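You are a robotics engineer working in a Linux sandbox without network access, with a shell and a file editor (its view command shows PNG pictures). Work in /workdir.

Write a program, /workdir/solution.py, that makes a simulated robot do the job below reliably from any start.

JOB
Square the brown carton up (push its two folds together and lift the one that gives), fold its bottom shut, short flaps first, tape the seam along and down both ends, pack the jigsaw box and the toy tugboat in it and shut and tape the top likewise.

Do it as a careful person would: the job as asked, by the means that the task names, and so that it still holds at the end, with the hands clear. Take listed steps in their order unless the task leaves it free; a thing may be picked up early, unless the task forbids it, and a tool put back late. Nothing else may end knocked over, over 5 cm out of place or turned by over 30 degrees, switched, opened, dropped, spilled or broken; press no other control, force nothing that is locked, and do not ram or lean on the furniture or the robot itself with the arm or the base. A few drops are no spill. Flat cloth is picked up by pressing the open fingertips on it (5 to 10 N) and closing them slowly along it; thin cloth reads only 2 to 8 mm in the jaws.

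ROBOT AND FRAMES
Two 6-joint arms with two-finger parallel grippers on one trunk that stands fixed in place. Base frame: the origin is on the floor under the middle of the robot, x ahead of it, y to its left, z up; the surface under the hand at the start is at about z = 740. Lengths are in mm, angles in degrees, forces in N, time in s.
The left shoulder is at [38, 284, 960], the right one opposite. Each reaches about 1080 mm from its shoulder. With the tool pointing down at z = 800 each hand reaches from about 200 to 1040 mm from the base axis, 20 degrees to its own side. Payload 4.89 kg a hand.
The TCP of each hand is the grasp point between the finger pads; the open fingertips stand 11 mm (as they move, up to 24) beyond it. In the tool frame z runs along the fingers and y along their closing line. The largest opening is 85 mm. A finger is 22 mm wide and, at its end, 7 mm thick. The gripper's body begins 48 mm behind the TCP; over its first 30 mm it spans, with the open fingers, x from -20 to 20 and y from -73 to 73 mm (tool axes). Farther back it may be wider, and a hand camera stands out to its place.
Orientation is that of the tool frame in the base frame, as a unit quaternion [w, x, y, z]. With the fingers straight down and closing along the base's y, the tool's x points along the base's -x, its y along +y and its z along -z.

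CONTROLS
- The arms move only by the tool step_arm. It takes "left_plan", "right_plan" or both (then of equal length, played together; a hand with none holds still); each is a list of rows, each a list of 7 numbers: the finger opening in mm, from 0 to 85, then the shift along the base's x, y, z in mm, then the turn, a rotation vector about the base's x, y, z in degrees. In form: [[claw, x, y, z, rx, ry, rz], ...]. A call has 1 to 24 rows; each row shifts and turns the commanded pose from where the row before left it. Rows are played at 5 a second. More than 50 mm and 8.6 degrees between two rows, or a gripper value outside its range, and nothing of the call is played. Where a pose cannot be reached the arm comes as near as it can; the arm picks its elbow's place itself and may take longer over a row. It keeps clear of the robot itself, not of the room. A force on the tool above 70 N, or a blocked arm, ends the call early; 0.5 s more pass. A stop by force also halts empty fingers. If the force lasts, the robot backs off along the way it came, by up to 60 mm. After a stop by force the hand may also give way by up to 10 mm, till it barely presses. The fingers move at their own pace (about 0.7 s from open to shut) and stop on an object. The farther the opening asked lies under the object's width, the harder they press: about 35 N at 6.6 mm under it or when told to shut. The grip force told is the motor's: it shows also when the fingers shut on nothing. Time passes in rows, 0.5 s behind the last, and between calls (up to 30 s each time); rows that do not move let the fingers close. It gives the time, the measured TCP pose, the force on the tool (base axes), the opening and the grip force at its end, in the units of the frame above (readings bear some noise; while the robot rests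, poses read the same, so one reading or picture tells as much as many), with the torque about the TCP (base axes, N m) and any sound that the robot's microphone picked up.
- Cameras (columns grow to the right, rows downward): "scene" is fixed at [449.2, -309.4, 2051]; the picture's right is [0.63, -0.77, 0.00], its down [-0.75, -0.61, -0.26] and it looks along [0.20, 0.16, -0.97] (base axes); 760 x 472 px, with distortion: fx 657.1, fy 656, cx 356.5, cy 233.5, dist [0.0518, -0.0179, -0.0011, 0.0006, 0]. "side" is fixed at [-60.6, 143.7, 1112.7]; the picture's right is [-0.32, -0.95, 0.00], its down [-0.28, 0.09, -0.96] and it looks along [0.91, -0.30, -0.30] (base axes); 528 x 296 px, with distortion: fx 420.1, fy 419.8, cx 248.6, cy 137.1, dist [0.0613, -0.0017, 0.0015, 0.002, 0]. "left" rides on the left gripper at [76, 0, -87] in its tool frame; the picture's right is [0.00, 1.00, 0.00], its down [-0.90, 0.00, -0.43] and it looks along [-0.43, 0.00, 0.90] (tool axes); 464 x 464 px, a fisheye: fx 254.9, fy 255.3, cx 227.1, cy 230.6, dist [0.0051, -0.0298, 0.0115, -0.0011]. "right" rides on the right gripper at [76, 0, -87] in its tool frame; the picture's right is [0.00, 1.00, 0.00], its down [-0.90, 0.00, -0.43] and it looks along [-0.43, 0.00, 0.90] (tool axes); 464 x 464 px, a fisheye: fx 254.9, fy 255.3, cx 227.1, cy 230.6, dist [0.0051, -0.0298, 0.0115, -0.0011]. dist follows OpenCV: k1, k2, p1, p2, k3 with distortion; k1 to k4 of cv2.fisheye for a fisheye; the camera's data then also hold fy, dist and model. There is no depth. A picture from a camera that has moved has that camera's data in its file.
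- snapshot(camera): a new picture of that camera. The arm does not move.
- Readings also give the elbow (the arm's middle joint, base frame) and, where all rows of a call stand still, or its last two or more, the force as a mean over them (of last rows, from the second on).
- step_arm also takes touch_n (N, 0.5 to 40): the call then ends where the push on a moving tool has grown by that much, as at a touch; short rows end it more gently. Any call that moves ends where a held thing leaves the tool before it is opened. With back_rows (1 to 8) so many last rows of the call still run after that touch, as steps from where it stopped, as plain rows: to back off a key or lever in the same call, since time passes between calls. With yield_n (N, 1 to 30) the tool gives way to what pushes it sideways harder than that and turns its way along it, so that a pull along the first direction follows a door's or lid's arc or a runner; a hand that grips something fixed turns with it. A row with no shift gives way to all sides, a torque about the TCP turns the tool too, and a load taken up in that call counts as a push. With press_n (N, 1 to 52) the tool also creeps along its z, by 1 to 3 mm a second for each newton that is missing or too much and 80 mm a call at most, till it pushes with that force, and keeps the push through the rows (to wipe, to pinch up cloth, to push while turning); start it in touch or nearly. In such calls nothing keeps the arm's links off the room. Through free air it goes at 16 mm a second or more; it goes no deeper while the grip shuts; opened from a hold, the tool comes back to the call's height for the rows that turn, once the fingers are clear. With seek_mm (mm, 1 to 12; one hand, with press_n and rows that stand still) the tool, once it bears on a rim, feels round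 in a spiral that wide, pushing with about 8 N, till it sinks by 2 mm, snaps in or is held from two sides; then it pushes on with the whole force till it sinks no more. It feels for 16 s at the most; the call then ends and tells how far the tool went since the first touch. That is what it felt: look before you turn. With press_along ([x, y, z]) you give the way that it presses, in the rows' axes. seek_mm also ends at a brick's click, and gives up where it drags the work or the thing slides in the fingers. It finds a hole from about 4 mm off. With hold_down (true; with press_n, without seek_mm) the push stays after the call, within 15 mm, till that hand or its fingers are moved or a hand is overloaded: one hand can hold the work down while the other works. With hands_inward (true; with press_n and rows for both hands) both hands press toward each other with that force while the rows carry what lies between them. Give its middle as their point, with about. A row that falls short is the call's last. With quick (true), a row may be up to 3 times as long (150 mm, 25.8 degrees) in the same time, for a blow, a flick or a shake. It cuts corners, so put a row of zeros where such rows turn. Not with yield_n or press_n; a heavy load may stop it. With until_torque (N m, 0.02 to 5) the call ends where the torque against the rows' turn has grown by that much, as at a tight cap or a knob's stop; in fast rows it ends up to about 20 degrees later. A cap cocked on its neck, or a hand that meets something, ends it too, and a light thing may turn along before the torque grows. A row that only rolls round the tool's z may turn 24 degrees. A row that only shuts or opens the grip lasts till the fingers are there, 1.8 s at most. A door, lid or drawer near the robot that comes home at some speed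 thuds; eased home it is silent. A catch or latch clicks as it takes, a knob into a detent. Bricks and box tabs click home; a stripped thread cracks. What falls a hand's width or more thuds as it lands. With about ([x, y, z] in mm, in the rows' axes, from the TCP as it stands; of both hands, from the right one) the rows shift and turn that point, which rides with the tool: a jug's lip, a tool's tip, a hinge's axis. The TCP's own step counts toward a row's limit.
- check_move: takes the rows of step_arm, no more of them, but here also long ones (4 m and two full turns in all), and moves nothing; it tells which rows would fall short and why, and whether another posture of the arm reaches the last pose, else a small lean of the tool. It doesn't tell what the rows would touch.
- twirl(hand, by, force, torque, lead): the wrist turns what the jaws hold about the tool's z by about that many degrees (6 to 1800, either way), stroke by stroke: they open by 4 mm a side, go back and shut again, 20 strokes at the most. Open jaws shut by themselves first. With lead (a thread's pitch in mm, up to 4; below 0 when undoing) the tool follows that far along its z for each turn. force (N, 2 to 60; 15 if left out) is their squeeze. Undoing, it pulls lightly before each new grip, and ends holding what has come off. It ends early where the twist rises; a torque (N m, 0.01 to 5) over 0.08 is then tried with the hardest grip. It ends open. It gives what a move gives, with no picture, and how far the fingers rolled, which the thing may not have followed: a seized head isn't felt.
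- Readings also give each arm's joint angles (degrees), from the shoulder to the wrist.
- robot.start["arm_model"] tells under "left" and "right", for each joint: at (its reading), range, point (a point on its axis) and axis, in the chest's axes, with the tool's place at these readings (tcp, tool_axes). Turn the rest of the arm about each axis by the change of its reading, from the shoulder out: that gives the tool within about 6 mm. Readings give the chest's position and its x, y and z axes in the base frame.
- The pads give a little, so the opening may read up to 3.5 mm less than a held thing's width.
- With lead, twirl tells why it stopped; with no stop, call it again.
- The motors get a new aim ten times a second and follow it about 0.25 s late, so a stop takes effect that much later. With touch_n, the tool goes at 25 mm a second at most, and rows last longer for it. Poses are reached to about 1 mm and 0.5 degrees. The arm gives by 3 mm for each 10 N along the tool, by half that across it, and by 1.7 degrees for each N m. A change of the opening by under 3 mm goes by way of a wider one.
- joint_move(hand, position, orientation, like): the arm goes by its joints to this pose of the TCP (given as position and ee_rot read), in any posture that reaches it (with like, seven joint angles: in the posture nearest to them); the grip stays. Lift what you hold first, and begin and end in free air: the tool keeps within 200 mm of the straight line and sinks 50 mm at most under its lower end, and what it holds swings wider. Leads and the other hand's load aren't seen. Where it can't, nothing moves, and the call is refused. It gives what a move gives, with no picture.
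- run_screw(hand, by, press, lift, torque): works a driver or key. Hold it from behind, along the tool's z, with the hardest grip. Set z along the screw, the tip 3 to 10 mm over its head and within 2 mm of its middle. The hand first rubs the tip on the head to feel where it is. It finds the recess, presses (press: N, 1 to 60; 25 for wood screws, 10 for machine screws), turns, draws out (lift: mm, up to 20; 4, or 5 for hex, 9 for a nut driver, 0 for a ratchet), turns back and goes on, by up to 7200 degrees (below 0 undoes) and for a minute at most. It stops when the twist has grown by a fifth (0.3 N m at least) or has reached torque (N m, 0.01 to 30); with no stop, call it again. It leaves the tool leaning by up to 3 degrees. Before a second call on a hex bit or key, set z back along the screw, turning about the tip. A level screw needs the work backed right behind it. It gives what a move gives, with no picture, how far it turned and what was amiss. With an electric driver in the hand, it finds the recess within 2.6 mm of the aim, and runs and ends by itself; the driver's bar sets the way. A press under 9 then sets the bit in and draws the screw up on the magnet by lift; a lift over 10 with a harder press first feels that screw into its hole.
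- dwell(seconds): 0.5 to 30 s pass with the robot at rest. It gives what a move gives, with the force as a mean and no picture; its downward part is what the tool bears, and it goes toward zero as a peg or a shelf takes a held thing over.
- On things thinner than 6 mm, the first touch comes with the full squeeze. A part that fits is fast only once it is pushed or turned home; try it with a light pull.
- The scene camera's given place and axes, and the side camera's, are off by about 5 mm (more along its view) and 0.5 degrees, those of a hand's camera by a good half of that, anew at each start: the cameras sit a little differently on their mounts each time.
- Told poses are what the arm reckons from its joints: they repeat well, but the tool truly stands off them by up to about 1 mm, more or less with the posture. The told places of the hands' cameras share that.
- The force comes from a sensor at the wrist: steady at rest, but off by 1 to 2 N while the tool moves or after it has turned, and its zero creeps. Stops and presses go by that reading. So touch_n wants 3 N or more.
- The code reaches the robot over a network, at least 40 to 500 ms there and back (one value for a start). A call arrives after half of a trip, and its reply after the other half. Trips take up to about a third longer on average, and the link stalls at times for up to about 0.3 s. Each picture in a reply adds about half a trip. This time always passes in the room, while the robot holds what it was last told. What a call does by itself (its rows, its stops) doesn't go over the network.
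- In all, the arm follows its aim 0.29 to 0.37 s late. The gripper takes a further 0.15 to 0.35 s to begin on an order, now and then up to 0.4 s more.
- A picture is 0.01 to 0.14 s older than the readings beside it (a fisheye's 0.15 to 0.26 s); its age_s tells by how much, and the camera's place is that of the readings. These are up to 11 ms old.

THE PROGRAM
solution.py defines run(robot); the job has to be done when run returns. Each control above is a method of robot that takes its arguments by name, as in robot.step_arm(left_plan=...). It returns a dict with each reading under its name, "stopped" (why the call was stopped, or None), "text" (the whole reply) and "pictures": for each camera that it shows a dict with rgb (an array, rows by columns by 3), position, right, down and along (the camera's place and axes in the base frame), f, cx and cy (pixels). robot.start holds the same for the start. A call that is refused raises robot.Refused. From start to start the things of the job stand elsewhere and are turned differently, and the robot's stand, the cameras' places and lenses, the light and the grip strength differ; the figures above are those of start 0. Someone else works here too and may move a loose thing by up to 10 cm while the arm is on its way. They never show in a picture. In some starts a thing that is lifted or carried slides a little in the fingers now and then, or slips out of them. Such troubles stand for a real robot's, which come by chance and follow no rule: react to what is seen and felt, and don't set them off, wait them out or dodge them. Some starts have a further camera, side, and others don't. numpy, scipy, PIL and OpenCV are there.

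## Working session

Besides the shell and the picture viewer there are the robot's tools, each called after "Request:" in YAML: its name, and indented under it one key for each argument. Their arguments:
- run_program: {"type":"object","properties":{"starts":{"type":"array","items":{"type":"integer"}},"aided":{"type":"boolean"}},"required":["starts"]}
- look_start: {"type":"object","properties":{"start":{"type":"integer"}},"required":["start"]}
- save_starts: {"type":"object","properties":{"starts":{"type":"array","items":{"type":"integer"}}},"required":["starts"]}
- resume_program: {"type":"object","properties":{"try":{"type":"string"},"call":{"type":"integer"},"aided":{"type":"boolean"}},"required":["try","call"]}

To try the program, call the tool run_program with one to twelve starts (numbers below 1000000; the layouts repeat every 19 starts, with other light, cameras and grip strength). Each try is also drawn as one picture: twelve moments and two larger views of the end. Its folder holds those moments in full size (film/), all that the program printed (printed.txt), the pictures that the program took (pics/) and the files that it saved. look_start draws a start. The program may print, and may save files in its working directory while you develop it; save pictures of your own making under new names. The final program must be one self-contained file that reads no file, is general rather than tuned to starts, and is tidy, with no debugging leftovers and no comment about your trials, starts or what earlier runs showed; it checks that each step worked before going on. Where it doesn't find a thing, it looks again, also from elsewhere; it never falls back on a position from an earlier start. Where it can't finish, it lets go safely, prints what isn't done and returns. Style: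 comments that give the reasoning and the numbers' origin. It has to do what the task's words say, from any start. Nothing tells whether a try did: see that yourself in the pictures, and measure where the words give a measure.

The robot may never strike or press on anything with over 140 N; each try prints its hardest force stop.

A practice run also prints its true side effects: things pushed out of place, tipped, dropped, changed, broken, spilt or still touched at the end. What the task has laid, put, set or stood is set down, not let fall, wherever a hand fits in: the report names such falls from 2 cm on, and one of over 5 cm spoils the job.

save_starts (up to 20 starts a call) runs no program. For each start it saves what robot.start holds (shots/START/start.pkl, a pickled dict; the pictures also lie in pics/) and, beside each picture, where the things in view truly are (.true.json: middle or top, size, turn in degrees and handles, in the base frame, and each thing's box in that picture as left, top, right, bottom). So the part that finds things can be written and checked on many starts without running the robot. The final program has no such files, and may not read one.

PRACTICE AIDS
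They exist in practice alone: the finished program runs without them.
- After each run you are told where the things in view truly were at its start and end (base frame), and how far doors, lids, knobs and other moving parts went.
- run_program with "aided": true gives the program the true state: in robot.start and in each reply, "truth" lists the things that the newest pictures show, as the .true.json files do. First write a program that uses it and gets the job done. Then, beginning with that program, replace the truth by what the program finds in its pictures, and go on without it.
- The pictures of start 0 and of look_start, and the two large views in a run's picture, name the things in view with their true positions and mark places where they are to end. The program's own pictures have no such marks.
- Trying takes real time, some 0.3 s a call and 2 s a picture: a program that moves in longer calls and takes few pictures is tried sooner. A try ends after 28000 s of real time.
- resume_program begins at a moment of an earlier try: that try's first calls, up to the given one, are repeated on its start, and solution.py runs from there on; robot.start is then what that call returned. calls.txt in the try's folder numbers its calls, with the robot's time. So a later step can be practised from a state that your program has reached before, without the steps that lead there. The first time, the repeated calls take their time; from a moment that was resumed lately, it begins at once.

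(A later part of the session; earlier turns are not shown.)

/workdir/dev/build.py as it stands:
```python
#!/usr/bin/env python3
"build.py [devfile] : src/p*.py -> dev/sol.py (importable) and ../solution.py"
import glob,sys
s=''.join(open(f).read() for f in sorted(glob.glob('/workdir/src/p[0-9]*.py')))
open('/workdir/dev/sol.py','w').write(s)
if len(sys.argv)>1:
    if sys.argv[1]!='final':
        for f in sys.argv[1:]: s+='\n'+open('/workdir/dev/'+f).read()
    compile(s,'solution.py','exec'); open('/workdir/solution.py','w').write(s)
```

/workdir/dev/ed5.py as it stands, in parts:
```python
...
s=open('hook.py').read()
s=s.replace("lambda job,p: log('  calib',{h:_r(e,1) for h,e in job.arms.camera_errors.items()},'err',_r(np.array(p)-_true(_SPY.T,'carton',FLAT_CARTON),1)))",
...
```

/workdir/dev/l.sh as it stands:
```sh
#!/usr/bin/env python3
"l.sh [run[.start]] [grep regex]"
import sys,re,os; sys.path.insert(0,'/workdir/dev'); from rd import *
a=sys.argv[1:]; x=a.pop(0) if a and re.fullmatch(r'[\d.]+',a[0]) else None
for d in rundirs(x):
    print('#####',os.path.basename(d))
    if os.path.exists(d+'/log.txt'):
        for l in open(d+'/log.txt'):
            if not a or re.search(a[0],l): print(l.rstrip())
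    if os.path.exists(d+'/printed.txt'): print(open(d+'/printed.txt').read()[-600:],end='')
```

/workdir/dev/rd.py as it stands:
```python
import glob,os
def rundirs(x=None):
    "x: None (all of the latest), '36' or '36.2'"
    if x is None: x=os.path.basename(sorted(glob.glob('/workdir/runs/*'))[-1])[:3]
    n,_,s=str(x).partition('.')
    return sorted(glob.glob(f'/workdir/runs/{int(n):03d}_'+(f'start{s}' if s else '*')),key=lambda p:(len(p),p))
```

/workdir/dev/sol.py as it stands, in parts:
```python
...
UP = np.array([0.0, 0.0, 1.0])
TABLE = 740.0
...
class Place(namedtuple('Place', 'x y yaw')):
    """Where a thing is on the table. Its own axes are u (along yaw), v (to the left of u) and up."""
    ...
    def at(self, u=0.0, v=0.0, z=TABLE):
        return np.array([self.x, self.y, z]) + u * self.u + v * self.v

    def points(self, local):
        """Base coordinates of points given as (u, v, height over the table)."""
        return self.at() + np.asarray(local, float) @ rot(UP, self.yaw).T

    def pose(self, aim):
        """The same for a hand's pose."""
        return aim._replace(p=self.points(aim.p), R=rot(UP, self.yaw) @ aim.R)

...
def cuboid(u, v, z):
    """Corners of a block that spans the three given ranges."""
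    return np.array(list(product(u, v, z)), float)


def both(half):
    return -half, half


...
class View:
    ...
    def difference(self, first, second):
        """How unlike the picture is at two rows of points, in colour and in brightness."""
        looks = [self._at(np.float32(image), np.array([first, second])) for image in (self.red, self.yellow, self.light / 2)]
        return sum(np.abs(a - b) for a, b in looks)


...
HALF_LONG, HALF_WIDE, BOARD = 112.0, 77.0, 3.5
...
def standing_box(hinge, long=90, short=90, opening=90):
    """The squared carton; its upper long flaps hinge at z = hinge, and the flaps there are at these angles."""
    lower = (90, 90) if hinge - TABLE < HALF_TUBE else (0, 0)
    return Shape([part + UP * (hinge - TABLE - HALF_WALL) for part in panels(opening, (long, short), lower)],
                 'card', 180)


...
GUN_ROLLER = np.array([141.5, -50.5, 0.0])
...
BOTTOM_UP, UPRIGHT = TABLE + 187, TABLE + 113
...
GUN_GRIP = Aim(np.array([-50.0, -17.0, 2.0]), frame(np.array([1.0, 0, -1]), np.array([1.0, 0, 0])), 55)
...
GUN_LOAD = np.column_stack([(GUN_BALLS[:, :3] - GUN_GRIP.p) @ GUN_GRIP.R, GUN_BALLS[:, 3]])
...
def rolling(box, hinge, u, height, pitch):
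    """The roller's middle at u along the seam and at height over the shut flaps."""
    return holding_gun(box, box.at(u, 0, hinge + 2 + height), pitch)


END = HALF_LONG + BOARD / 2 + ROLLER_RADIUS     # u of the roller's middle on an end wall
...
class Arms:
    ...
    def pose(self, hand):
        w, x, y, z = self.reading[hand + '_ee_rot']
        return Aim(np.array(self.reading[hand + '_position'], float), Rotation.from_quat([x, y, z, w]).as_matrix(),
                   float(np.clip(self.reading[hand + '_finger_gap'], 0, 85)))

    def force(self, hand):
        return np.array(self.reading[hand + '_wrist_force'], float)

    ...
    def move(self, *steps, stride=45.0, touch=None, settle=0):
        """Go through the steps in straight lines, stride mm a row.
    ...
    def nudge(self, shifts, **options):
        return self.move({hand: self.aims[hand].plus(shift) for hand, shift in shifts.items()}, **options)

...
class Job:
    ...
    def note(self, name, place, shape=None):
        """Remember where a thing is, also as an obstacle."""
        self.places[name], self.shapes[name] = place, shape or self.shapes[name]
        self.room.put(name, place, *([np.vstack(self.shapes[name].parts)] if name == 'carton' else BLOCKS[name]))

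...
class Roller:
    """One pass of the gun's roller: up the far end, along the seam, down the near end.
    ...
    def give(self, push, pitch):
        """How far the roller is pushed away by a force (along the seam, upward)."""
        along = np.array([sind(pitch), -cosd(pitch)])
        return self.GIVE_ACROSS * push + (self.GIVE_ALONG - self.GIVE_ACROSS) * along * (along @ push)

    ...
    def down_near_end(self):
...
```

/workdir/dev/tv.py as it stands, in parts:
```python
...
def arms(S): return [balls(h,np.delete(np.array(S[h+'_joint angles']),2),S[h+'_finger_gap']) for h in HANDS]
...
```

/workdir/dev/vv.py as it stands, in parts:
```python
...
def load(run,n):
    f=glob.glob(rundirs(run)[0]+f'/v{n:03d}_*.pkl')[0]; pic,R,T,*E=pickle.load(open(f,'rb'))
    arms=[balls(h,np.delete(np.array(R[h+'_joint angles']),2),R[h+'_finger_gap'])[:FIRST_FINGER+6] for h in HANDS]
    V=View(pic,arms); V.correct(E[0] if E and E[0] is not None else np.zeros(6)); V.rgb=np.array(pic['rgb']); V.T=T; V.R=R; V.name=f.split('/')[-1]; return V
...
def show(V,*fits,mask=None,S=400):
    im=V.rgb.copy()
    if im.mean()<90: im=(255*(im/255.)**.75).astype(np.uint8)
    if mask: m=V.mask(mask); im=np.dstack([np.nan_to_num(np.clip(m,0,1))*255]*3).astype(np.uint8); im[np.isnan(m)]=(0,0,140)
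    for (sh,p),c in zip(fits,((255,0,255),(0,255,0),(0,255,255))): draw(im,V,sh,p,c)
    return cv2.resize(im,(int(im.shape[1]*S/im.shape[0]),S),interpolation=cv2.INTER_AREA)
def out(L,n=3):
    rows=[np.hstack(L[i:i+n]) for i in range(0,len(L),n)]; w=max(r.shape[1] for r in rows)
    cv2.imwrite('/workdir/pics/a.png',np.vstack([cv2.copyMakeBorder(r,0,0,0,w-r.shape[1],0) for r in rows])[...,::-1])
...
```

```bash
cd /workdir/dev; for r in 27 40 41 47 49 50 52 53 56; do echo $r $(./l.sh 44.$r 'tape#' | grep 'tape#' | awk '{printf "%s/%s ", $3,$5}'); done; ./l.sh 44.27 '' | grep -n -A22 'FAIL' | cut -c1-200 | head -40; ./l.sh 44.41 '' | grep -n -B6 -A14 'FAIL' | cut -c1-200 | head -40
```

```text
27 0.00/0.85 0.00/0.84 0.00/1.06 0.00/1.03 0.00/0.83 0.00/0.78 0.00/0.56 0.00/0.66 0.00/0.84 0.00/0.84 0.00/0.97 0.00/0.96
40 0.07/0.49 0.00/0.51 0.00/0.36 0.00/0.37 0.00/0.83 0.00/0.76 0.00/0.61 0.00/0.57 0.13/0.44 0.13/0.43 0.00/0.53 0.00/0.58 0.00/0.83 0.00/0.79 0.00/0.69 0.00/0.72
41 0.00/0.84 0.00/0.78 0.00/0.69 0.00/0.58 0.13/0.41 0.07/0.43 0.00/0.53 0.00/0.57 0.00/0.82 0.00/0.79 0.00/0.63 0.00/0.60
47 0.07/0.38 0.13/0.31 0.00/0.41 0.00/0.59 0.00/0.81 0.00/0.77 0.00/0.47 0.00/0.45 0.00/0.36 0.13/0.31 0.00/0.73 0.00/0.77 0.00/0.81 0.00/0.79 0.00/0.58 0.00/0.65
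49 0.00/0.83 0.00/0.78 0.00/0.65 0.00/0.56 0.13/0.45 0.07/0.52 0.00/0.45 0.00/0.51 0.00/0.84 0.00/0.78 0.00/0.64 0.00/0.63
50 0.00/0.56 0.13/0.39 0.00/0.48 0.00/0.57 0.00/0.84 0.00/0.79 0.00/0.59 0.00/0.62 0.00/0.35 0.13/0.29 0.00/0.99 0.00/1.09 0.00/0.84 0.00/0.82 0.00/0.70 0.00/0.70
52 0.00/0.40 0.13/0.36 0.00/0.51 0.00/0.61 0.00/0.82 0.00/0.77 0.00/0.67 0.00/0.66 0.00/0.34 0.13/0.28 0.00/0.72 0.00/0.84 0.00/0.81 0.00/0.78 0.00/0.70 0.00/0.73
53 0.00/0.37 0.27/0.26 0.00/0.41 0.00/0.71 0.00/0.84 0.00/0.79 0.00/0.53 0.00/0.51 0.00/0.32 0.13/0.25 0.00/0.75 0.00/0.86 0.00/0.86 0.00/0.81 0.00/0.60 0.00/0.64
56 0.00/0.87 0.00/0.82 0.00/0.69 0.00/0.65 0.00/0.47 0.20/0.35 0.00/0.72 0.00/0.86 0.00/0.88 0.00/0.83 0.00/0.75 0.00/0.80
29:  FAIL#148 Failed('the right hand lost what it held') move:1220 < nudge:1229 < pick_up:1575 < bring_gun:1803 < tape:1848 C[727,-284,871] y-10 t90 Kb=86 Fb=86 Lb=94 W=89 Rb=94
30-   !151 stopped in row 5 (left hand): the held thing left the tool
31-  let go C[721,-281,871] y-9 t90 Kb=53 Fb=53 Lb=94 W=88 Rb=94
32-== 6 tape the bottom call 155 t=542 real=629 C[721,-281,871] y-9 t90 Kb=53 Fb=53 Lb=94 W=88 Rb=94
33-  check#159 carton True m0.91 s0.94 [735,-203,-9] err[-0.4,2.1,-0.1] C[721,-281,871] y-9 t90 Kb=53 Fb=53 Lb=94 W=88 Rb=94
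34-  check#167 gun True m0.72 s0.94 [848,-587,7] err[-1.8,1.2,-0.4]
35-  confirm#170 0.77/0.51
36-  gun in hand [-1.8,3.0,0.0]
37-   !183 heard: rip, rip
38-   !189 stopped in row 5 (left hand): the held thing left the tool
39-   !198 heard: rip, rip
40-   !200 heard: rip, rip
41-   !207 heard: snap
42-  check#215 gun True m0.69 s0.99 [854,-585,6] err[-1.7,1.9,-0.2]
43-  tape#226 alike 0.00 med 0.85 min 0.82
44-  tape#226 alike 0.00 med 0.84 min 0.83
45-  tape#226 alike 0.00 med 1.06 min 0.97
46-  tape#226 alike 0.00 med 1.03 min 0.99
47-  roller 126,-53:3.6,-0.5e0,4 126,-53:5.2,0.4e1,4 126,-20:5.2,-0.4e1,4 102,14:0.4,-0.7e1,4 102,12:-0.1,4.9e1,4 102,12:-0.3,7.0e1,2 60,12:0.8,5.9e1,2 60,12:0.0,7.9e1,1 18,12:1.2,6.6e1,1 -23,12:1.1,8
48-== 7 tip the carton on its side call 226 t=769 real=953 C[723,-283,871] y-8 t90 Kb=90 Fb=90 Lb=94 W=88 Rb=94
49-  check#231 carton True m0.87 s0.64 [735,-203,-9] err[-0.8,3.7,-1.0] C[723,-283,871] y-8 t90 Kb=90 Fb=90 Lb=94 W=88 Rb=94
50-== 8 tip it upright call 241 t=809 real=1000 C[723,-279,853] y81 t88 Kb=90 Fb=90 Lb=92 W=88 Rb=93
51-  check#245 carton True m0.91 s0.50 [735,-203,-9] err[-0.0,0.1,-89.9] C[723,-279,853] y81 t88 Kb=90 Fb=90 Lb=92 W=88 Rb=93
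48-  check#247 carton True m0.89 s0.66 [727,-171,-8] err[0.4,0.1,-0.8] C[719,-248,797] y173 t90 Kb=90 Kt=-21 Fb=90 Ft=-22 Lb=92 W=88 Rb=91
49-  toy area 7955
50-== 11 pack the toy tugboat call 254 t=855 real=1047 C[719,-248,797] y173 t90 Kb=90 Kt=-21 Fb=90 Ft=-22 Lb=90 W=88 Rb=91
51-  check#260 toy tugboat True m1.00 s1.00 [483,60,124] err[-1.2,2.2,-0.8]
52-  confirm#263 0.99/0.79
53-   !265 stopped in row 5 (left hand): the held thing left the tool
54:  FAIL#265 Failed('the left hand lost what it held') move:1220 < nudge:1229 < pick_up:1575 < pack:1969 C[719,-248,797] y173 t90 Kb=90 Kt=-21 Fb=90 Ft=-22 Lb=90 W=88 Rb=91
55-  let go C[719,-248,797] y173 t90 Kb=90 Kt=-21 Fb=90 Ft=-22 Lb=90 W=88 Rb=91
56-== 11 pack the toy tugboat call 270 t=903 real=1090 C[719,-248,797] y173 t90 Kb=90 Kt=-21 Fb=90 Ft=-22 Lb=90 W=88 Rb=91
57-  check#274 carton True m0.96 s1.00 [729,-171,-7] err[1.6,1.0,-0.1] C[719,-248,797] y173 t90 Kb=90 Kt=-21 Fb=90 Ft=-22 Lb=90 W=88 Rb=91
58-  toy area 0
59-  toy area 36
60-  check#286 toy tugboat True m1.00 s1.00 [484,60,125] err[-0.7,3.2,-1.1]
61-  confirm#289 0.99/0.76
62-  check#295 carton True m0.97 s0.67 [729,-170,-7] err[2.0,1.2,-0.2] C[719,-248,797] y173 t90 Kb=90 Kt=-21 Fb=90 Ft=-22 Lb=90 W=88 Rb=91
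63-  toy area 3528
64-== 12 fold the short top flaps call 302 t=1003 real=1199 C[716,-247,797] y173 t90 Kb=90 Kt=-21 Fb=90 Ft=-22 Lb=90 W=88 Rb=90
65-  check#308 carton True m0.97 s0.45 [729,-170,-7] err[4.6,0.3,-0.2] C[716,-247,797] y173 t90 Kb=90 Kt=-21 Fb=90 Ft=-22 Lb=90 W=88 Rb=90
66-== 13 fold the long top flaps call 313 t=1066 real=1274 C[718,-247,797] y172 t90 Kb=90 Kt=-21 Fb=90 Ft=-22 Lb=90 Lt=95 W=88 Rb=90 Rt=94
67-  check#318 carton True m0.89 s0.75 [727,-170,-8] err[0.5,0.7,0.4] C[718,-247,797] y172 t90 Kb=90 Kt=-21 Fb=90 Ft=-22 Lb=90 Lt=95 W=88 Rb=90 Rt=94
68-== 14 tape the top call 323 t=1114 real=1331 C[719,-246,797] y172 t90 Kb=90 Kt=53 Fb=90 Ft=53 Lb=90 Lt=95 W=88 Rb=90 Rt=93
```

```bash
cd /workdir/dev; ./l.sh 44.47 'tape#' | head -9 | tail -2; ./l.sh 44.52 'tape#' | head -9 | tail -2;  cat > t9.py <<'E'
from vv import *
import sys
L=[]
for a in sys.argv[1:]:
    run,n=a.split(':'); V=load(run,int(n)); im=show(V,S=464); L.append(cv2.resize(im[30:400,50:420],(370,370),interpolation=cv2.INTER_AREA))
out(L,3)
E
ls ../runs/044_start47/v1[78]*  ../runs/044_start52/v1[78]*; timeout 100 python3 t9.py 44.6:187 44.6:269 44.6:369 44.43:179 44.43:256 44.43:331
```

```text
  tape#183 alike 0.00 med 0.47 min 0.43
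  tape#183 alike 0.00 med 0.45 min 0.43
  tape#185 alike 0.00 med 0.67 min 0.64
  tape#185 alike 0.00 med 0.66 min 0.63
../runs/044_start47/v175_right.pkl
../runs/044_start47/v183_left.pkl
../runs/044_start47/v187_left.pkl
../runs/044_start47/v188_right.pkl
../runs/044_start52/v171_right.pkl
../runs/044_start52/v176_right.pkl
../runs/044_start52/v185_left.pkl
../runs/044_start52/v189_left.pkl
```

View /workdir/pics/a.png

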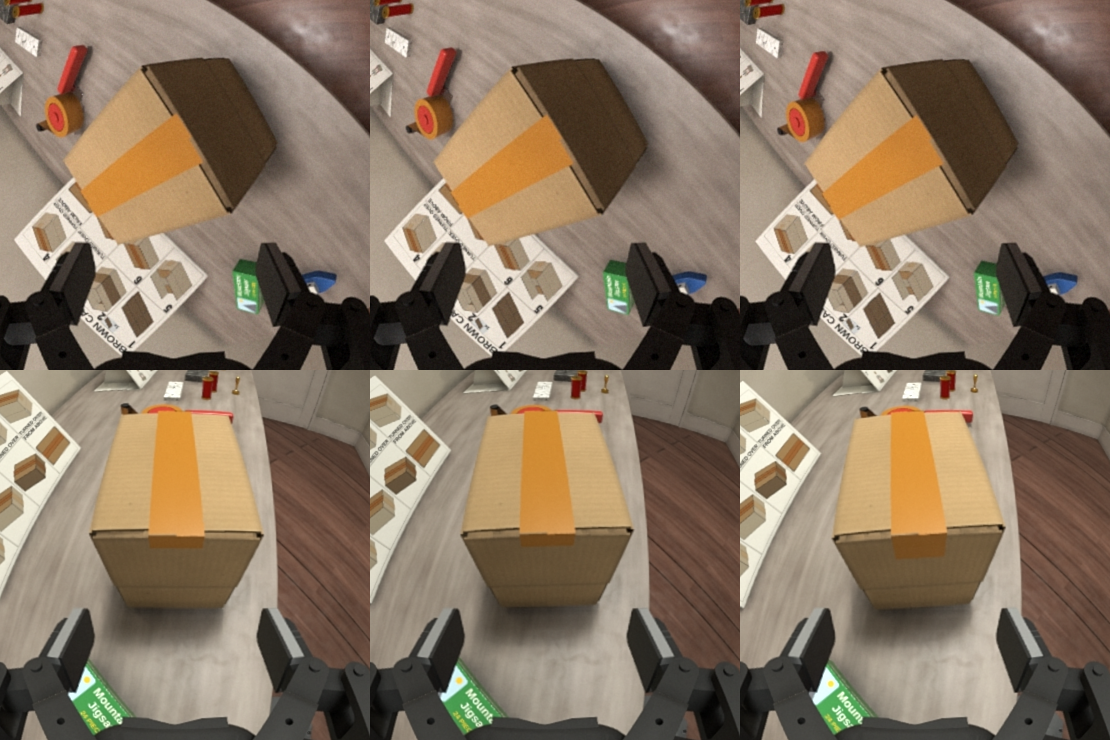

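```bash
cd /workdir/dev; cat > tails.py <<'E'
"tails.py run: length of tape down each end, from the check_tape views"
from vv import *
import sys,re
for d in rundirs(sys.argv[1]):
    log=open(d+'/log.txt').read().split('\n'); run=sys.argv[1].split('.')[0]+'.'+d.split('start')[-1]; seen=[]; s=run+' '; step=None
    for l in log:
        if l.startswith('== '): step=int(l.split()[1])
        m=re.match(r'  tape#(\d+)',l)
        if m and int(m[1]) not in seen:
            n=int(m[1]); seen.append(n); V=load(run,n); hinge=BOTTOM_UP if step==6 else UPRIGHT
            box=Place(*pickle.load(open(d+f'/ck{step}.pkl','rb'))['job']['places']['carton'][2]); end=1 if (V.eye-box.at())@box.u>0 else -1
            t=V.T.get('brown carton')
            depth=np.arange(-8,75,1.); line=box.points(cuboid((end*(HALF_LONG+2),),(0,),hinge-TABLE-depth))
            u=np.minimum(*[V.difference(line+box.v*v,line+box.v*v*5) for v in both(9)]); on=u>0.2
            k=20
            while k<len(on) and (on[k:k+3].any()): k+=1
            s+=f" {'B' if step==6 else 'T'}{'far' if end>0 else 'near'}:{depth[min(k,len(on)-1)] if k>20 else 0:.0f}"
        if l.startswith('  roller'):
            w=l.split(); s+=' ['+' '.join(x.split(':')[1].split('e')[0] for x in w[-5:] if ':' in x)+']\n      '
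    print(s.rstrip())
E
timeout 200 python3 tails.py 44; ./l.sh 44.6 'heard|!' | head -12;  ./l.sh 44.47 'heard|!' | head -12
```

```text
44.6  Bfar:52 Bnear:0 [-1.9,0.4 -4.3,0.1 -4.2,0.5 -5.0,0.8 -1.3,-0.2]
       Bfar:60 Bnear:0 [-2.5,1.6 -5.3,2.1 -4.8,1.9 -4.5,1.7 -1.0,0.9]
       Bfar:48 Bnear:0 [-6.1,-0.1 -4.1,-0.1 -6.4,0.1 -5.4,0.3 -2.3,-0.7]
44.20  Bnear:56 [-3.5,0.3 -3.6,0.9 -4.7,1.1 -5.1,0.5 0.4,-0.5]
44.27  Bnear:69 [-3.4,0.0 -3.3,0.5 -4.9,0.2 -4.9,0.6 0.1,-0.6]
       Tfar:74 Tnear:74 [-1.9,0.3 -4.4,0.5 -5.0,1.1 -5.1,0.7 0.1,-0.1]
44.40  Bfar:55 Bnear:61 [-2.9,0.5 -3.5,0.3 -5.3,0.3 -4.1,-0.6 1.1,0.4]
       Tfar:74 Tnear:74 [0.7,0.1 -4.1,-0.4 -4.0,-0.4 -4.3,-0.6 1.7,-0.2]
44.41  Bnear:59 [-6.2,-0.5 -4.0,-1.8 -5.0,-0.6 -5.9,-0.3 -1.9,-1.0]
       Tfar:74 Tnear:74 [-1.9,-1.6 -4.5,-1.0 -6.0,-1.1 -6.5,-1.1 -1.6,-1.1]
44.43  Bfar:61 Bnear:19 [-3.7,2.2 -5.7,1.4 -5.6,1.1 -6.0,2.4 -1.1,0.4]
       Bfar:66 Bnear:16 [-6.8,0.9 -5.2,0.4 -5.6,1.5 -5.5,1.7 -2.0,0.5]
       Bfar:71 Bnear:31 [-4.6,2.9 -5.9,1.3 -5.8,1.9 -5.4,2.1 -1.6,1.1]
       Tfar:74 Tnear:74 [-7.5,1.9 -5.0,0.8 -6.3,1.2 -6.1,1.8 -1.5,1.0]
44.47  Bfar:63 Bnear:57 [-2.1,1.1 -5.3,0.4 -4.1,0.9 -5.7,1.1 -1.5,0.1]
       Tfar:74 Tnear:74 [-3.0,0.8 -4.7,0.7 -6.9,1.4 -5.6,1.1 -0.9,0.0]
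44.49  Bnear:63 [-2.6,-2.7 -3.1,-2.6 -4.1,-2.5 -4.9,-2.0 0.3,-3.5]
       Tfar:74 Tnear:74 [-3.6,-2.2 -3.9,-2.6 -4.6,-2.4 -5.1,-2.0 1.1,-2.7]
44.50  Bfar:63 Bnear:38 [-1.9,-1.5 -4.1,-1.1 -4.6,-0.9 -4.2,-0.8 -0.2,-1.9]
       Tfar:58 Tnear:74 [-3.8,-0.4 -5.8,-0.5 -5.7,-1.0 -5.2,-0.6 -1.2,-0.5]
44.52  Bfar:64 Bnear:56 [-2.9,-0.1 -3.9,0.0 -4.4,-0.5 -4.2,0.4 1.4,-0.7]
       Tfar:74 Tnear:74 [-4.4,-0.5 -3.7,-0.3 -4.2,-0.5 -5.0,-0.3 1.3,-1.0]
44.53  Bfar:64 Bnear:53 [-0.1,1.4 -3.8,1.8 -4.1,2.0 -5.2,2.2 -0.2,1.2]
       Tfar:74 Tnear:74 [0.3,1.4 -3.2,1.4 -4.4,2.1 -5.2,2.2 -0.5,1.0]
44.56  Bnear:53 [-1.6,1.4 -3.2,0.5 -4.6,1.5 -4.5,1.8 0.2,0.2]
       Tfar:74 Tnear:74 [0.2,1.7 -2.8,1.2 -5.0,0.9 -4.3,1.5 0.6,0.1]
##### 044_start6
   !36 stopped in row 7 (left hand): the held thing left the tool
   !143 heard: rip, rip
   !155 heard: rip, rip
   !157 heard: rip, rip
   !165 heard: snap
   !235 heard: rip, rip
   !238 heard: rip, rip
   !247 heard: snap
   !336 heard: rip, rip
   !347 heard: snap
Trouble while trying to tape the bottom: there is no tape down an end.
##### 044_start47
   !139 heard: rip, rip
   !143 stopped in row 5 (left hand): the held thing left the tool
   !152 heard: rip, rip
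   !154 heard: rip, rip
   !160 heard: snap
   !327 stopped in row 5 (left hand): the held thing left the tool
   !335 heard: rip, rip
   !339 heard: rip, rip
   !345 heard: snap
The carton is packed and taped.
```

```bash
cd /workdir/dev; sed -n 150,176p ../runs/044_start6/calls.txt | cut -c1-200
```

```text
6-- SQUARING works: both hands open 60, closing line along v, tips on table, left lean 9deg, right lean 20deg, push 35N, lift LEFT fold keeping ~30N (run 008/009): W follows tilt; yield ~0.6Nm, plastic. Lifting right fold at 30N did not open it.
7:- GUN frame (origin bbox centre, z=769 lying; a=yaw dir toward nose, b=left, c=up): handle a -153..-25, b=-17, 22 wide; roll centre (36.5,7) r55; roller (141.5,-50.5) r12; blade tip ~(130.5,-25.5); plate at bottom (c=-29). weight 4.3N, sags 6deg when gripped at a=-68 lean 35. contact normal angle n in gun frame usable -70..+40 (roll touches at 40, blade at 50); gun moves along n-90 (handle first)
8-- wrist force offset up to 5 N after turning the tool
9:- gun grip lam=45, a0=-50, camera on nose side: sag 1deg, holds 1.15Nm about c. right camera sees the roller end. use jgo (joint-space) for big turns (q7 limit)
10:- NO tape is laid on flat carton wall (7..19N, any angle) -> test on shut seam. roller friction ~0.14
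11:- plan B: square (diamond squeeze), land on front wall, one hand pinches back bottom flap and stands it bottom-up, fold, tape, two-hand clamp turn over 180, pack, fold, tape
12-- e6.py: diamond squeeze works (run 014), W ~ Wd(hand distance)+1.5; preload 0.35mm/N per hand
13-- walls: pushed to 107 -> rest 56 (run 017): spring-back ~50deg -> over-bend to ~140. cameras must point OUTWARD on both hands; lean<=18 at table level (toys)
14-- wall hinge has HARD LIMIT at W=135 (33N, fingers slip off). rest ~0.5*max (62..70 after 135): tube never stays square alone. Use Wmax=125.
--
--
37-- run 040: calibration OK (err 1-3mm). W 87..93 is fine for short flaps. rest=max-57. fold: fingers lifted the box -> radius now decreases along arc. parallelism >= 4. mk.py trace=func logs each step
38:- run 041 (10:54): starts 3, 9 FULL SUCCESS aided (23 min real, 4 parallel). 2: roller trim oscillated (gain too high); 6: boat moved by someone during descent (needs retry). flap rest = 0.5*max quick, 0.6 held. top long flaps spread -36 too much (box slid 43mm) -> spread to -52
39:- 12:00 added fetch/drag (HOLDS), let_go, check_tape, gun_in_hand, in_carton; mock.py [f=prob] layouts = dry run without senses; f1.py = drag plans
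40:- run 043 (13:00) aided soft: 19,23,26,29 OK. 20: jigsaw slid 22mm/22deg in fingers; 6: boat dropped at lift, lay on side; 27: wrists met at ball distance 0; 35: gun hub drag turns gun wrong way. check_tape failed on glare.
150 529.7 s step_arm
151 530.9 s dwell
152 532.0 s step_arm
153 534.0 s step_arm
154 537.0 s step_arm
155 539.9 s step_arm
156 542.9 s step_arm
157 546.5 s step_arm
158 551.2 s step_arm
159 552.8 s step_arm
160 555.1 s step_arm
161 557.5 s step_arm
162 560.3 s step_arm
163 562.1 s step_arm
164 567.9 s step_arm
165 573.4 s step_arm
166 579.0 s step_arm
167 583.3 s step_arm
168 586.9 s step_arm
169 588.2 s step_arm
170 589.8 s step_arm
171 591.5 s step_arm
172 591.7 s snapshot
173 597.5 s step_arm
174 602.8 s step_arm
175 608.4 s step_arm
176 613.9 s step_arm
```

```bash
cd /workdir/dev; ./l.sh 44.6 '' | sed -n '/== 6 tape/,/tape#/p' | head -14 | cut -c1-160; grep -n 'dwell\|snapshot' ../runs/044_start6/calls.txt | awk '$1+0>120 && $1+0<190' | tr '\n' ';'; echo; sed -n 152,166p ../runs/044_start6/calls.txt | tr '\n' ';'; ls ../runs/044_start6/ ../runs/044_start6/film | head -20; ls ../runs/044_start6/pics | wc -l;  ls ../runs/044_start6/pics | sed -n 40,70p | tr '\n' ' '; python3 -c "
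import pickle
d=pickle.load(open('../runs/044_start6/v132_right.pkl','rb')) if 0 else None
import glob
f=sorted(glob.glob('../runs/044_start6/v1[34]*'));print(f)
p=pickle.load(open(f[-1],'rb')); print(p[2].get('red tape gun'))"
```

```text
== 6 tape the bottom call 112 t=417 real=519 C[689,-178,871] y22 t90 Kb=53 Fb=53 Lb=95 W=89 Rb=94
  check#118 carton True m0.87 s0.99 [660,-107,22] err[-1.8,-1.1,-0.3] C[689,-178,871] y22 t90 Kb=53 Fb=53 Lb=95 W=89 Rb=94
  check#127 gun True m0.76 s0.94 [987,-238,31] err[-2.0,-1.3,0.1]
  confirm#130 0.83/0.54
  gun in hand [-3.0,0.1,0.0]
   !143 heard: rip, rip
   !155 heard: rip, rip
   !157 heard: rip, rip
   !165 heard: snap
  check#172 gun True m0.75 s1.00 [988,-238,32] err[-2.4,-0.9,0.2]
  tape#183 alike 0.00 med 0.77 min 0.51
== 6 tape the bottom call 193 t=676 real=890 C[689,-179,871] y22 t90 Kb=90 Fb=90 Lb=95 W=89 Rb=94
  check#197 carton True m0.84 s1.00 [660,-109,22] err[-1.7,-1.6,-0.0] C[689,-179,871] y22 t90 Kb=90 Fb=90 Lb=95 W=89 Rb=94
  check#205 gun True m0.76 s0.96 [988,-238,32] err[-2.1,-0.7,0.2]
127:127 465.4 s snapshot;130:130 470.8 s snapshot;137:137 495.5 s snapshot;139:139 498.4 s dwell;151:151 530.9 s dwell;172:172 591.7 s snapshot;183:183 642.4 s snapshot;187:187 657.6 s snapshot;188:188 658.9 s dwell;
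152 532.0 s step_arm;153 534.0 s step_arm;154 537.0 s step_arm;155 539.9 s step_arm;156 542.9 s step_arm;157 546.5 s step_arm;158 551.2 s step_arm;159 552.8 s step_arm;160 555.1 s step_arm;161 557.5 s step_arm;162 560.3 s step_arm;163 562.1 s step_arm;164 567.9 s step_arm;165 573.4 s step_arm;166 579.0 s step_arm;../runs/044_start6/:
calls.txt
ck0.pkl
ck1.pkl
ck2.pkl
ck3.pkl
ck4.pkl
ck5.pkl
ck6.pkl
ck99.pkl
film
film.png
log.txt
pics
printed.txt
solution.py
v004_scene.pkl
v008_left.pkl
v011_left.pkl
v018_right.pkl
98
120_right.png 126_left.json 126_left.png 127_right.json 127_right.png 136_left.json 136_left.png 137_right.json 137_right.png 151_left.json 151_left.png 161_right.json 161_right.png 164_right.json 164_right.png 172_right.json 172_right.png 210_right.json 210_right.png 222_left.json 222_left.png 227_left.json 227_left.png 238_left.json 238_left.png 246_right.json 246_right.png 249_right.json 249_right.png 257_right.json 257_right.png ['../runs/044_start6/v130_right.pkl', '../runs/044_start6/v137_right.pkl']
{'name': 'red tape gun', 'centre': [821.0, -41.0, 1107.0], 'size': [307.0, 125.0, 58.0], 'yaw': 40.0, 'tilt': 93, 'foot_top_z': [945.0, 1269.0], 'handles': [[794.0, -56.0, 1197.0]]}
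```

```bash
cd /workdir/dev; cat > pp.py <<'E'
"pp.py run.start:name ... : grid of the try's own pics"
from vv import *
import sys
L=[]
for a in sys.argv[1:]:
    run,n=a.split(':'); f=sorted(glob.glob(rundirs(run)[0]+f'/pics/{n}*.png'))[0]; im=cv2.imread(f)[...,::-1]
    im=np.ascontiguousarray(cv2.resize(im,(int(im.shape[1]*420/im.shape[0]),420),interpolation=cv2.INTER_AREA)); cv2.putText(im,a,(4,16),0,.5,(255,255,0),1); L.append(im)
out(L,3)
E
ls ../runs/044_start47/pics | grep png | awk -F_ '$1>140 && $1<170' | tr '\n' ' '; ls ../runs/044_start43/pics | grep png | awk -F_ '$1>135 && $1<165' | tr '\n' ' '; ./l.sh 44.43 'heard' | head -6; python3 pp.py 44.6:151 44.6:161 44.6:164
```

```text
147_left.png 158_right.png 161_right.png 168_right.png 147_left.png 155_right.png 158_right.png 164_right.png ##### 044_start43
   !134 heard: rip, rip
   !149 heard: rip, rip
   !151 heard: rip, rip
   !158 heard: snap
   !225 heard: rip, rip
```

View /workdir/pics/a.png

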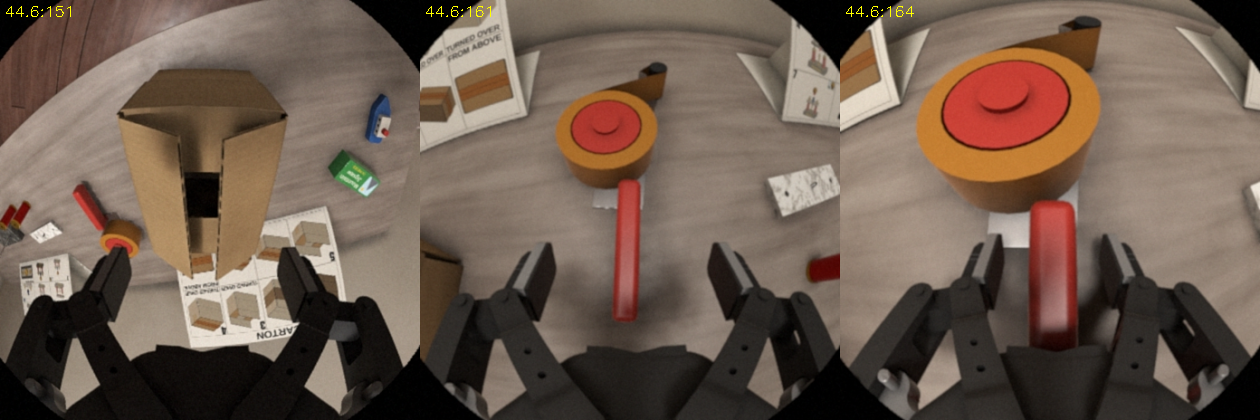

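```bash
cd /workdir/dev; cat > x1.py <<'E'
import pickle as _pk
def _r(v,n=0): return str(np.round(np.asarray(v,float),n).tolist()).replace(' ','')
def run(robot):
    job=Job(robot); arms=job.arms; box=Place(660,-107,22); hinge=BOTTOM_UP; arms.loads['right']=GUN_LOAD
    job.note('carton',box,standing_box(hinge))
    ro=Roller.__new__(Roller); ro.arms,ro.box,ro.hinge=arms,box,hinge; ro.error=np.array([-2.,4]); ro.u=-106
    u,h=np.array([-106,12])+ro.error-ro.give(np.array([0,7.5]),35); arms.aims['right']=arms.told['right']=rolling(box,hinge,u,h,35)
    ro.zero=arms.force('right')-(box.u*-0.4+UP*7.7)
    go=ro.go; L=[]
    def g(*a,**k):
        r=go(*a,**k); rep=robot.snapshot(camera='right'); T={o['name']:o for o in rep.get('truth',[])}; G=T.get('red tape gun'); s=''
        if G:
            d=np.array(G['centre'])-box.at(z=hinge); e=np.array(G['handles'][0])-box.at(z=hinge); s=f"gun {_r([d@box.u,d@box.v,d[2]])} handle {_r([e@box.u,e@box.v,e[2]])} y{G['yaw']} t{G['tilt']} {G['foot_top_z']}"
        p=arms.pose('right'); rr=p.p+p.R@((GUN_ROLLER-GUN_GRIP.p)@GUN_GRIP.R)-box.at(z=hinge)
        print(a[-1],'F',_r(r,1),'Tq',_r(np.array(arms.reading['right_wrist_torque'])@box.v,2),'roller',_r([rr@box.u,rr@box.v,rr[2]],1),arms.sounds,s); arms.sounds.clear()
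        L.append(rep['pictures']['right']['rgb']); return r
    ro.go=g
    ro.down_near_end()
    arms.move({'right': rolling(box, hinge, -END - 45, 40, 30)},stride=25); print(arms.sounds); arms.sounds.clear()
    L.append(robot.snapshot(camera='right')['pictures']['right']['rgb'])
    arms.nudge({'right':UP*80},stride=25); print(arms.sounds)
    L.append(robot.snapshot(camera='right')['pictures']['right']['rgb'])
    _pk.dump(L,open('L.pkl','wb'))
E
./build.py x1.py
```

```text
(no output)
```

Request:
resume_program:
  try: "044_start6"
  call: 157
  aided: true

```text
start 6: the program ran to its end; ended at 566 s after 14 calls; force stops 0; side effects: toy carton back bottom is still touched; tape gun is still touched; picture: runs/045_start6/film.png
truly, at the start (base frame, mm): brown carton middle [616.0, -41.0, 742.0], turned -61.0 degrees; jigsaw box middle [607.0, 234.0, 760.0], turned -92.0 degrees; brown carton inside top [573.0, -65.0, 818.0], turned -61.0 degrees; toy tugboat middle [473.0, 194.0, 763.0], turned -154.0 degrees; brown carton back bottom flap middle [607.0, -218.0, 751.0], turned to 0.0 degrees (shut 90.0, open 0.0); brown carton right bottom flap middle [628.0, -247.0, 744.0], turned to -0.0 degrees (shut 90.0, open 0.0); brown carton back wall middle [689.0, -172.0, 751.0], turned to 178.0 degrees (shut 90.0, open 0.0); brown carton right wall middle [706.0, -203.0, 744.0], turned to 2.0 degrees (shut 90.0, open 0.0); brown carton front bottom flap middle [534.0, -87.0, 742.0], turned to 0.0 degrees (shut 90.0, open 0.0); brown carton back top flap middle [771.0, -126.0, 751.0], turned to 0.0 degrees (shut 90.0, open 0.0); brown carton right top flap middle [785.0, -159.0, 744.0], turned to -0.0 degrees (shut 90.0, open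 0.0); brown carton left bottom flap middle [520.0, -54.0, 748.0], turned to 0.0 degrees (shut 90.0, open 0.0); brown carton left wall middle [599.0, -11.0, 748.0], turned to 2.0 degrees (shut 90.0, open 0.0); brown carton front top flap middle [698.0, 4.0, 742.0], turned to 0.0 degrees (shut 90.0, open 0.0); leaflet middle [936.0, 153.0, 873.0], turned -48.0 degrees; brown carton left top flap middle [677.0, 33.0, 748.0], turned to 0.0 degrees (shut 90.0, open 0.0)
truly, at the end (base frame, mm): brown carton middle [690.0, -179.0, 871.0], turned 22.0 degrees; jigsaw box middle [607.0, 234.0, 760.0], turned -92.0 degrees; brown carton inside top [661.0, -108.0, 921.0], turned 22.0 degrees; toy tugboat middle [473.0, 194.0, 763.0], turned -154.0 degrees; brown carton back bottom flap middle [650.0, -71.0, 927.0], turned to 90.5 degrees (shut 90.0, open 0.0); brown carton right bottom flap middle [730.0, -79.0, 921.0], turned to 93.5 degrees (shut 90.0, open 0.0); red tape gun middle [477.0, -181.0, 1191.0], turned 26.0 degrees; brown carton back wall middle [635.0, -36.0, 871.0], turned to 91.4 degrees (shut 90.0, open 0.0); brown carton front bottom flap middle [675.0, -144.0, 927.0], turned to 90.5 degrees (shut 90.0, open 0.0); brown carton right wall middle [766.0, -66.0, 871.0], turned to 88.6 degrees (shut 90.0, open 0.0); brown carton left bottom flap middle [594.0, -136.0, 920.0], turned to 95.1 degrees (shut 90.0, open 0.0); brown carton back top flap middle [635.0, -35.0, 778.0], turned to -0.3 degrees (shut 90.0, open 0.0); brown carton left wall middle [559.0, -149.0, 871.0], turned to 88.6 degrees (shut 90.0, open 0.0); brown carton right top flap middle [766.0, -66.0, 781.0], turned to 0.0 degrees (shut 90.0, open 0.0); brown carton front top flap middle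 [689.0, -179.0, 778.0], turned to 1.2 degrees (shut 90.0, open 0.0); brown carton left top flap middle [559.0, -149.0, 782.0], turned to 0.0 degrees (shut 90.0, open 0.0)
truly, parts that move: brown carton back bottom flap turns from 90 (shut) to 0 (open) degrees: 0 at the start, 0 to 90.5 on the way, 90.5 at the end; brown carton right bottom flap turns from 90 (shut) to 0 (open) degrees: -0 at the start, -1.3 to 153.9 on the way, 93.5 at the end; brown carton back wall turns from 90 (shut) to 0 (open) degrees: 178 at the start, 49.8 to 178 on the way, 91.4 at the end; brown carton right wall turns from 90 (shut) to 0 (open) degrees: 2 at the start, 2 to 130.2 on the way, 88.6 at the end; brown carton front bottom flap turns from 90 (shut) to 0 (open) degrees: 0 at the start, 0 to 90.6 on the way, 90.5 at the end; brown carton back top flap turns from 90 (shut) to 0 (open) degrees: 0 at the start, -0.8 to 0.4 on the way, -0.3 at the end; brown carton right top flap turns from 90 (shut) to 0 (open) degrees: -0 at the start, -0 to 0.1 on the way, 0 at the end; brown carton left bottom flap turns from 90 (shut) to 0 (open) degrees: 0 at the start, 0 to 156.2 on the way, 95.1 at the end
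(-125.75, -3, 45, -1, 0) F [-2.2,0.7] Tq -1.38 roller [-127.9,0.8,3.5] [] gun [-189.0,1.0,136.0] handle [-268.0,-2.0,189.0] y25.0 t91 [910.0, 1216.0]
(-125.75, -9, 45, -4.4, 0) F [-3.9,0.3] Tq -0.96 roller [-127.4,-0.3,-1.5] [] gun [-187.0,1.0,131.0] handle [-265.0,-2.0,186.0] y25.0 t92 [904.0, 1212.0]
(-125.75, -28, 48, -5.5, 0) F [-4.7,0.4] Tq -0.96 roller [-126.5,-0.2,-18.9] [] gun [-193.0,0.0,110.0] handle [-274.0,-2.0,161.0] y24.0 t92 [886.0, 1188.0]
(-125.75, -56.0, 48, -5.5, 0) F [-4.8,0.9] Tq -0.81 roller [-126.5,-0.2,-47.4] [] gun [-193.0,0.0,82.0] handle [-273.0,-2.0,133.0] y24.0 t92 [858.0, 1160.0]
(-170.75, -56.0, 41, 0, 0) F [-2.2,-0.3] Tq -1.56 roller [-173.5,-0.4,-49.5] [] gun [-227.0,-0.0,86.0] handle [-301.0,-2.0,145.0] y25.0 t92 [855.0, 1170.0]
[]
['snap']
```

```bash
cd /workdir/dev; python3 - <<'E'
from vv import *
L=pickle.load(open('../runs/045_start6/L.pkl','rb'))
out([cv2.resize(np.ascontiguousarray(np.array(x)[0:300,90:390]),(420,420),interpolation=cv2.INTER_CUBIC) for x in (L[1],L[2],L[3],L[4],L[5],L[6])],3)
E
```

```text
(no output)
```

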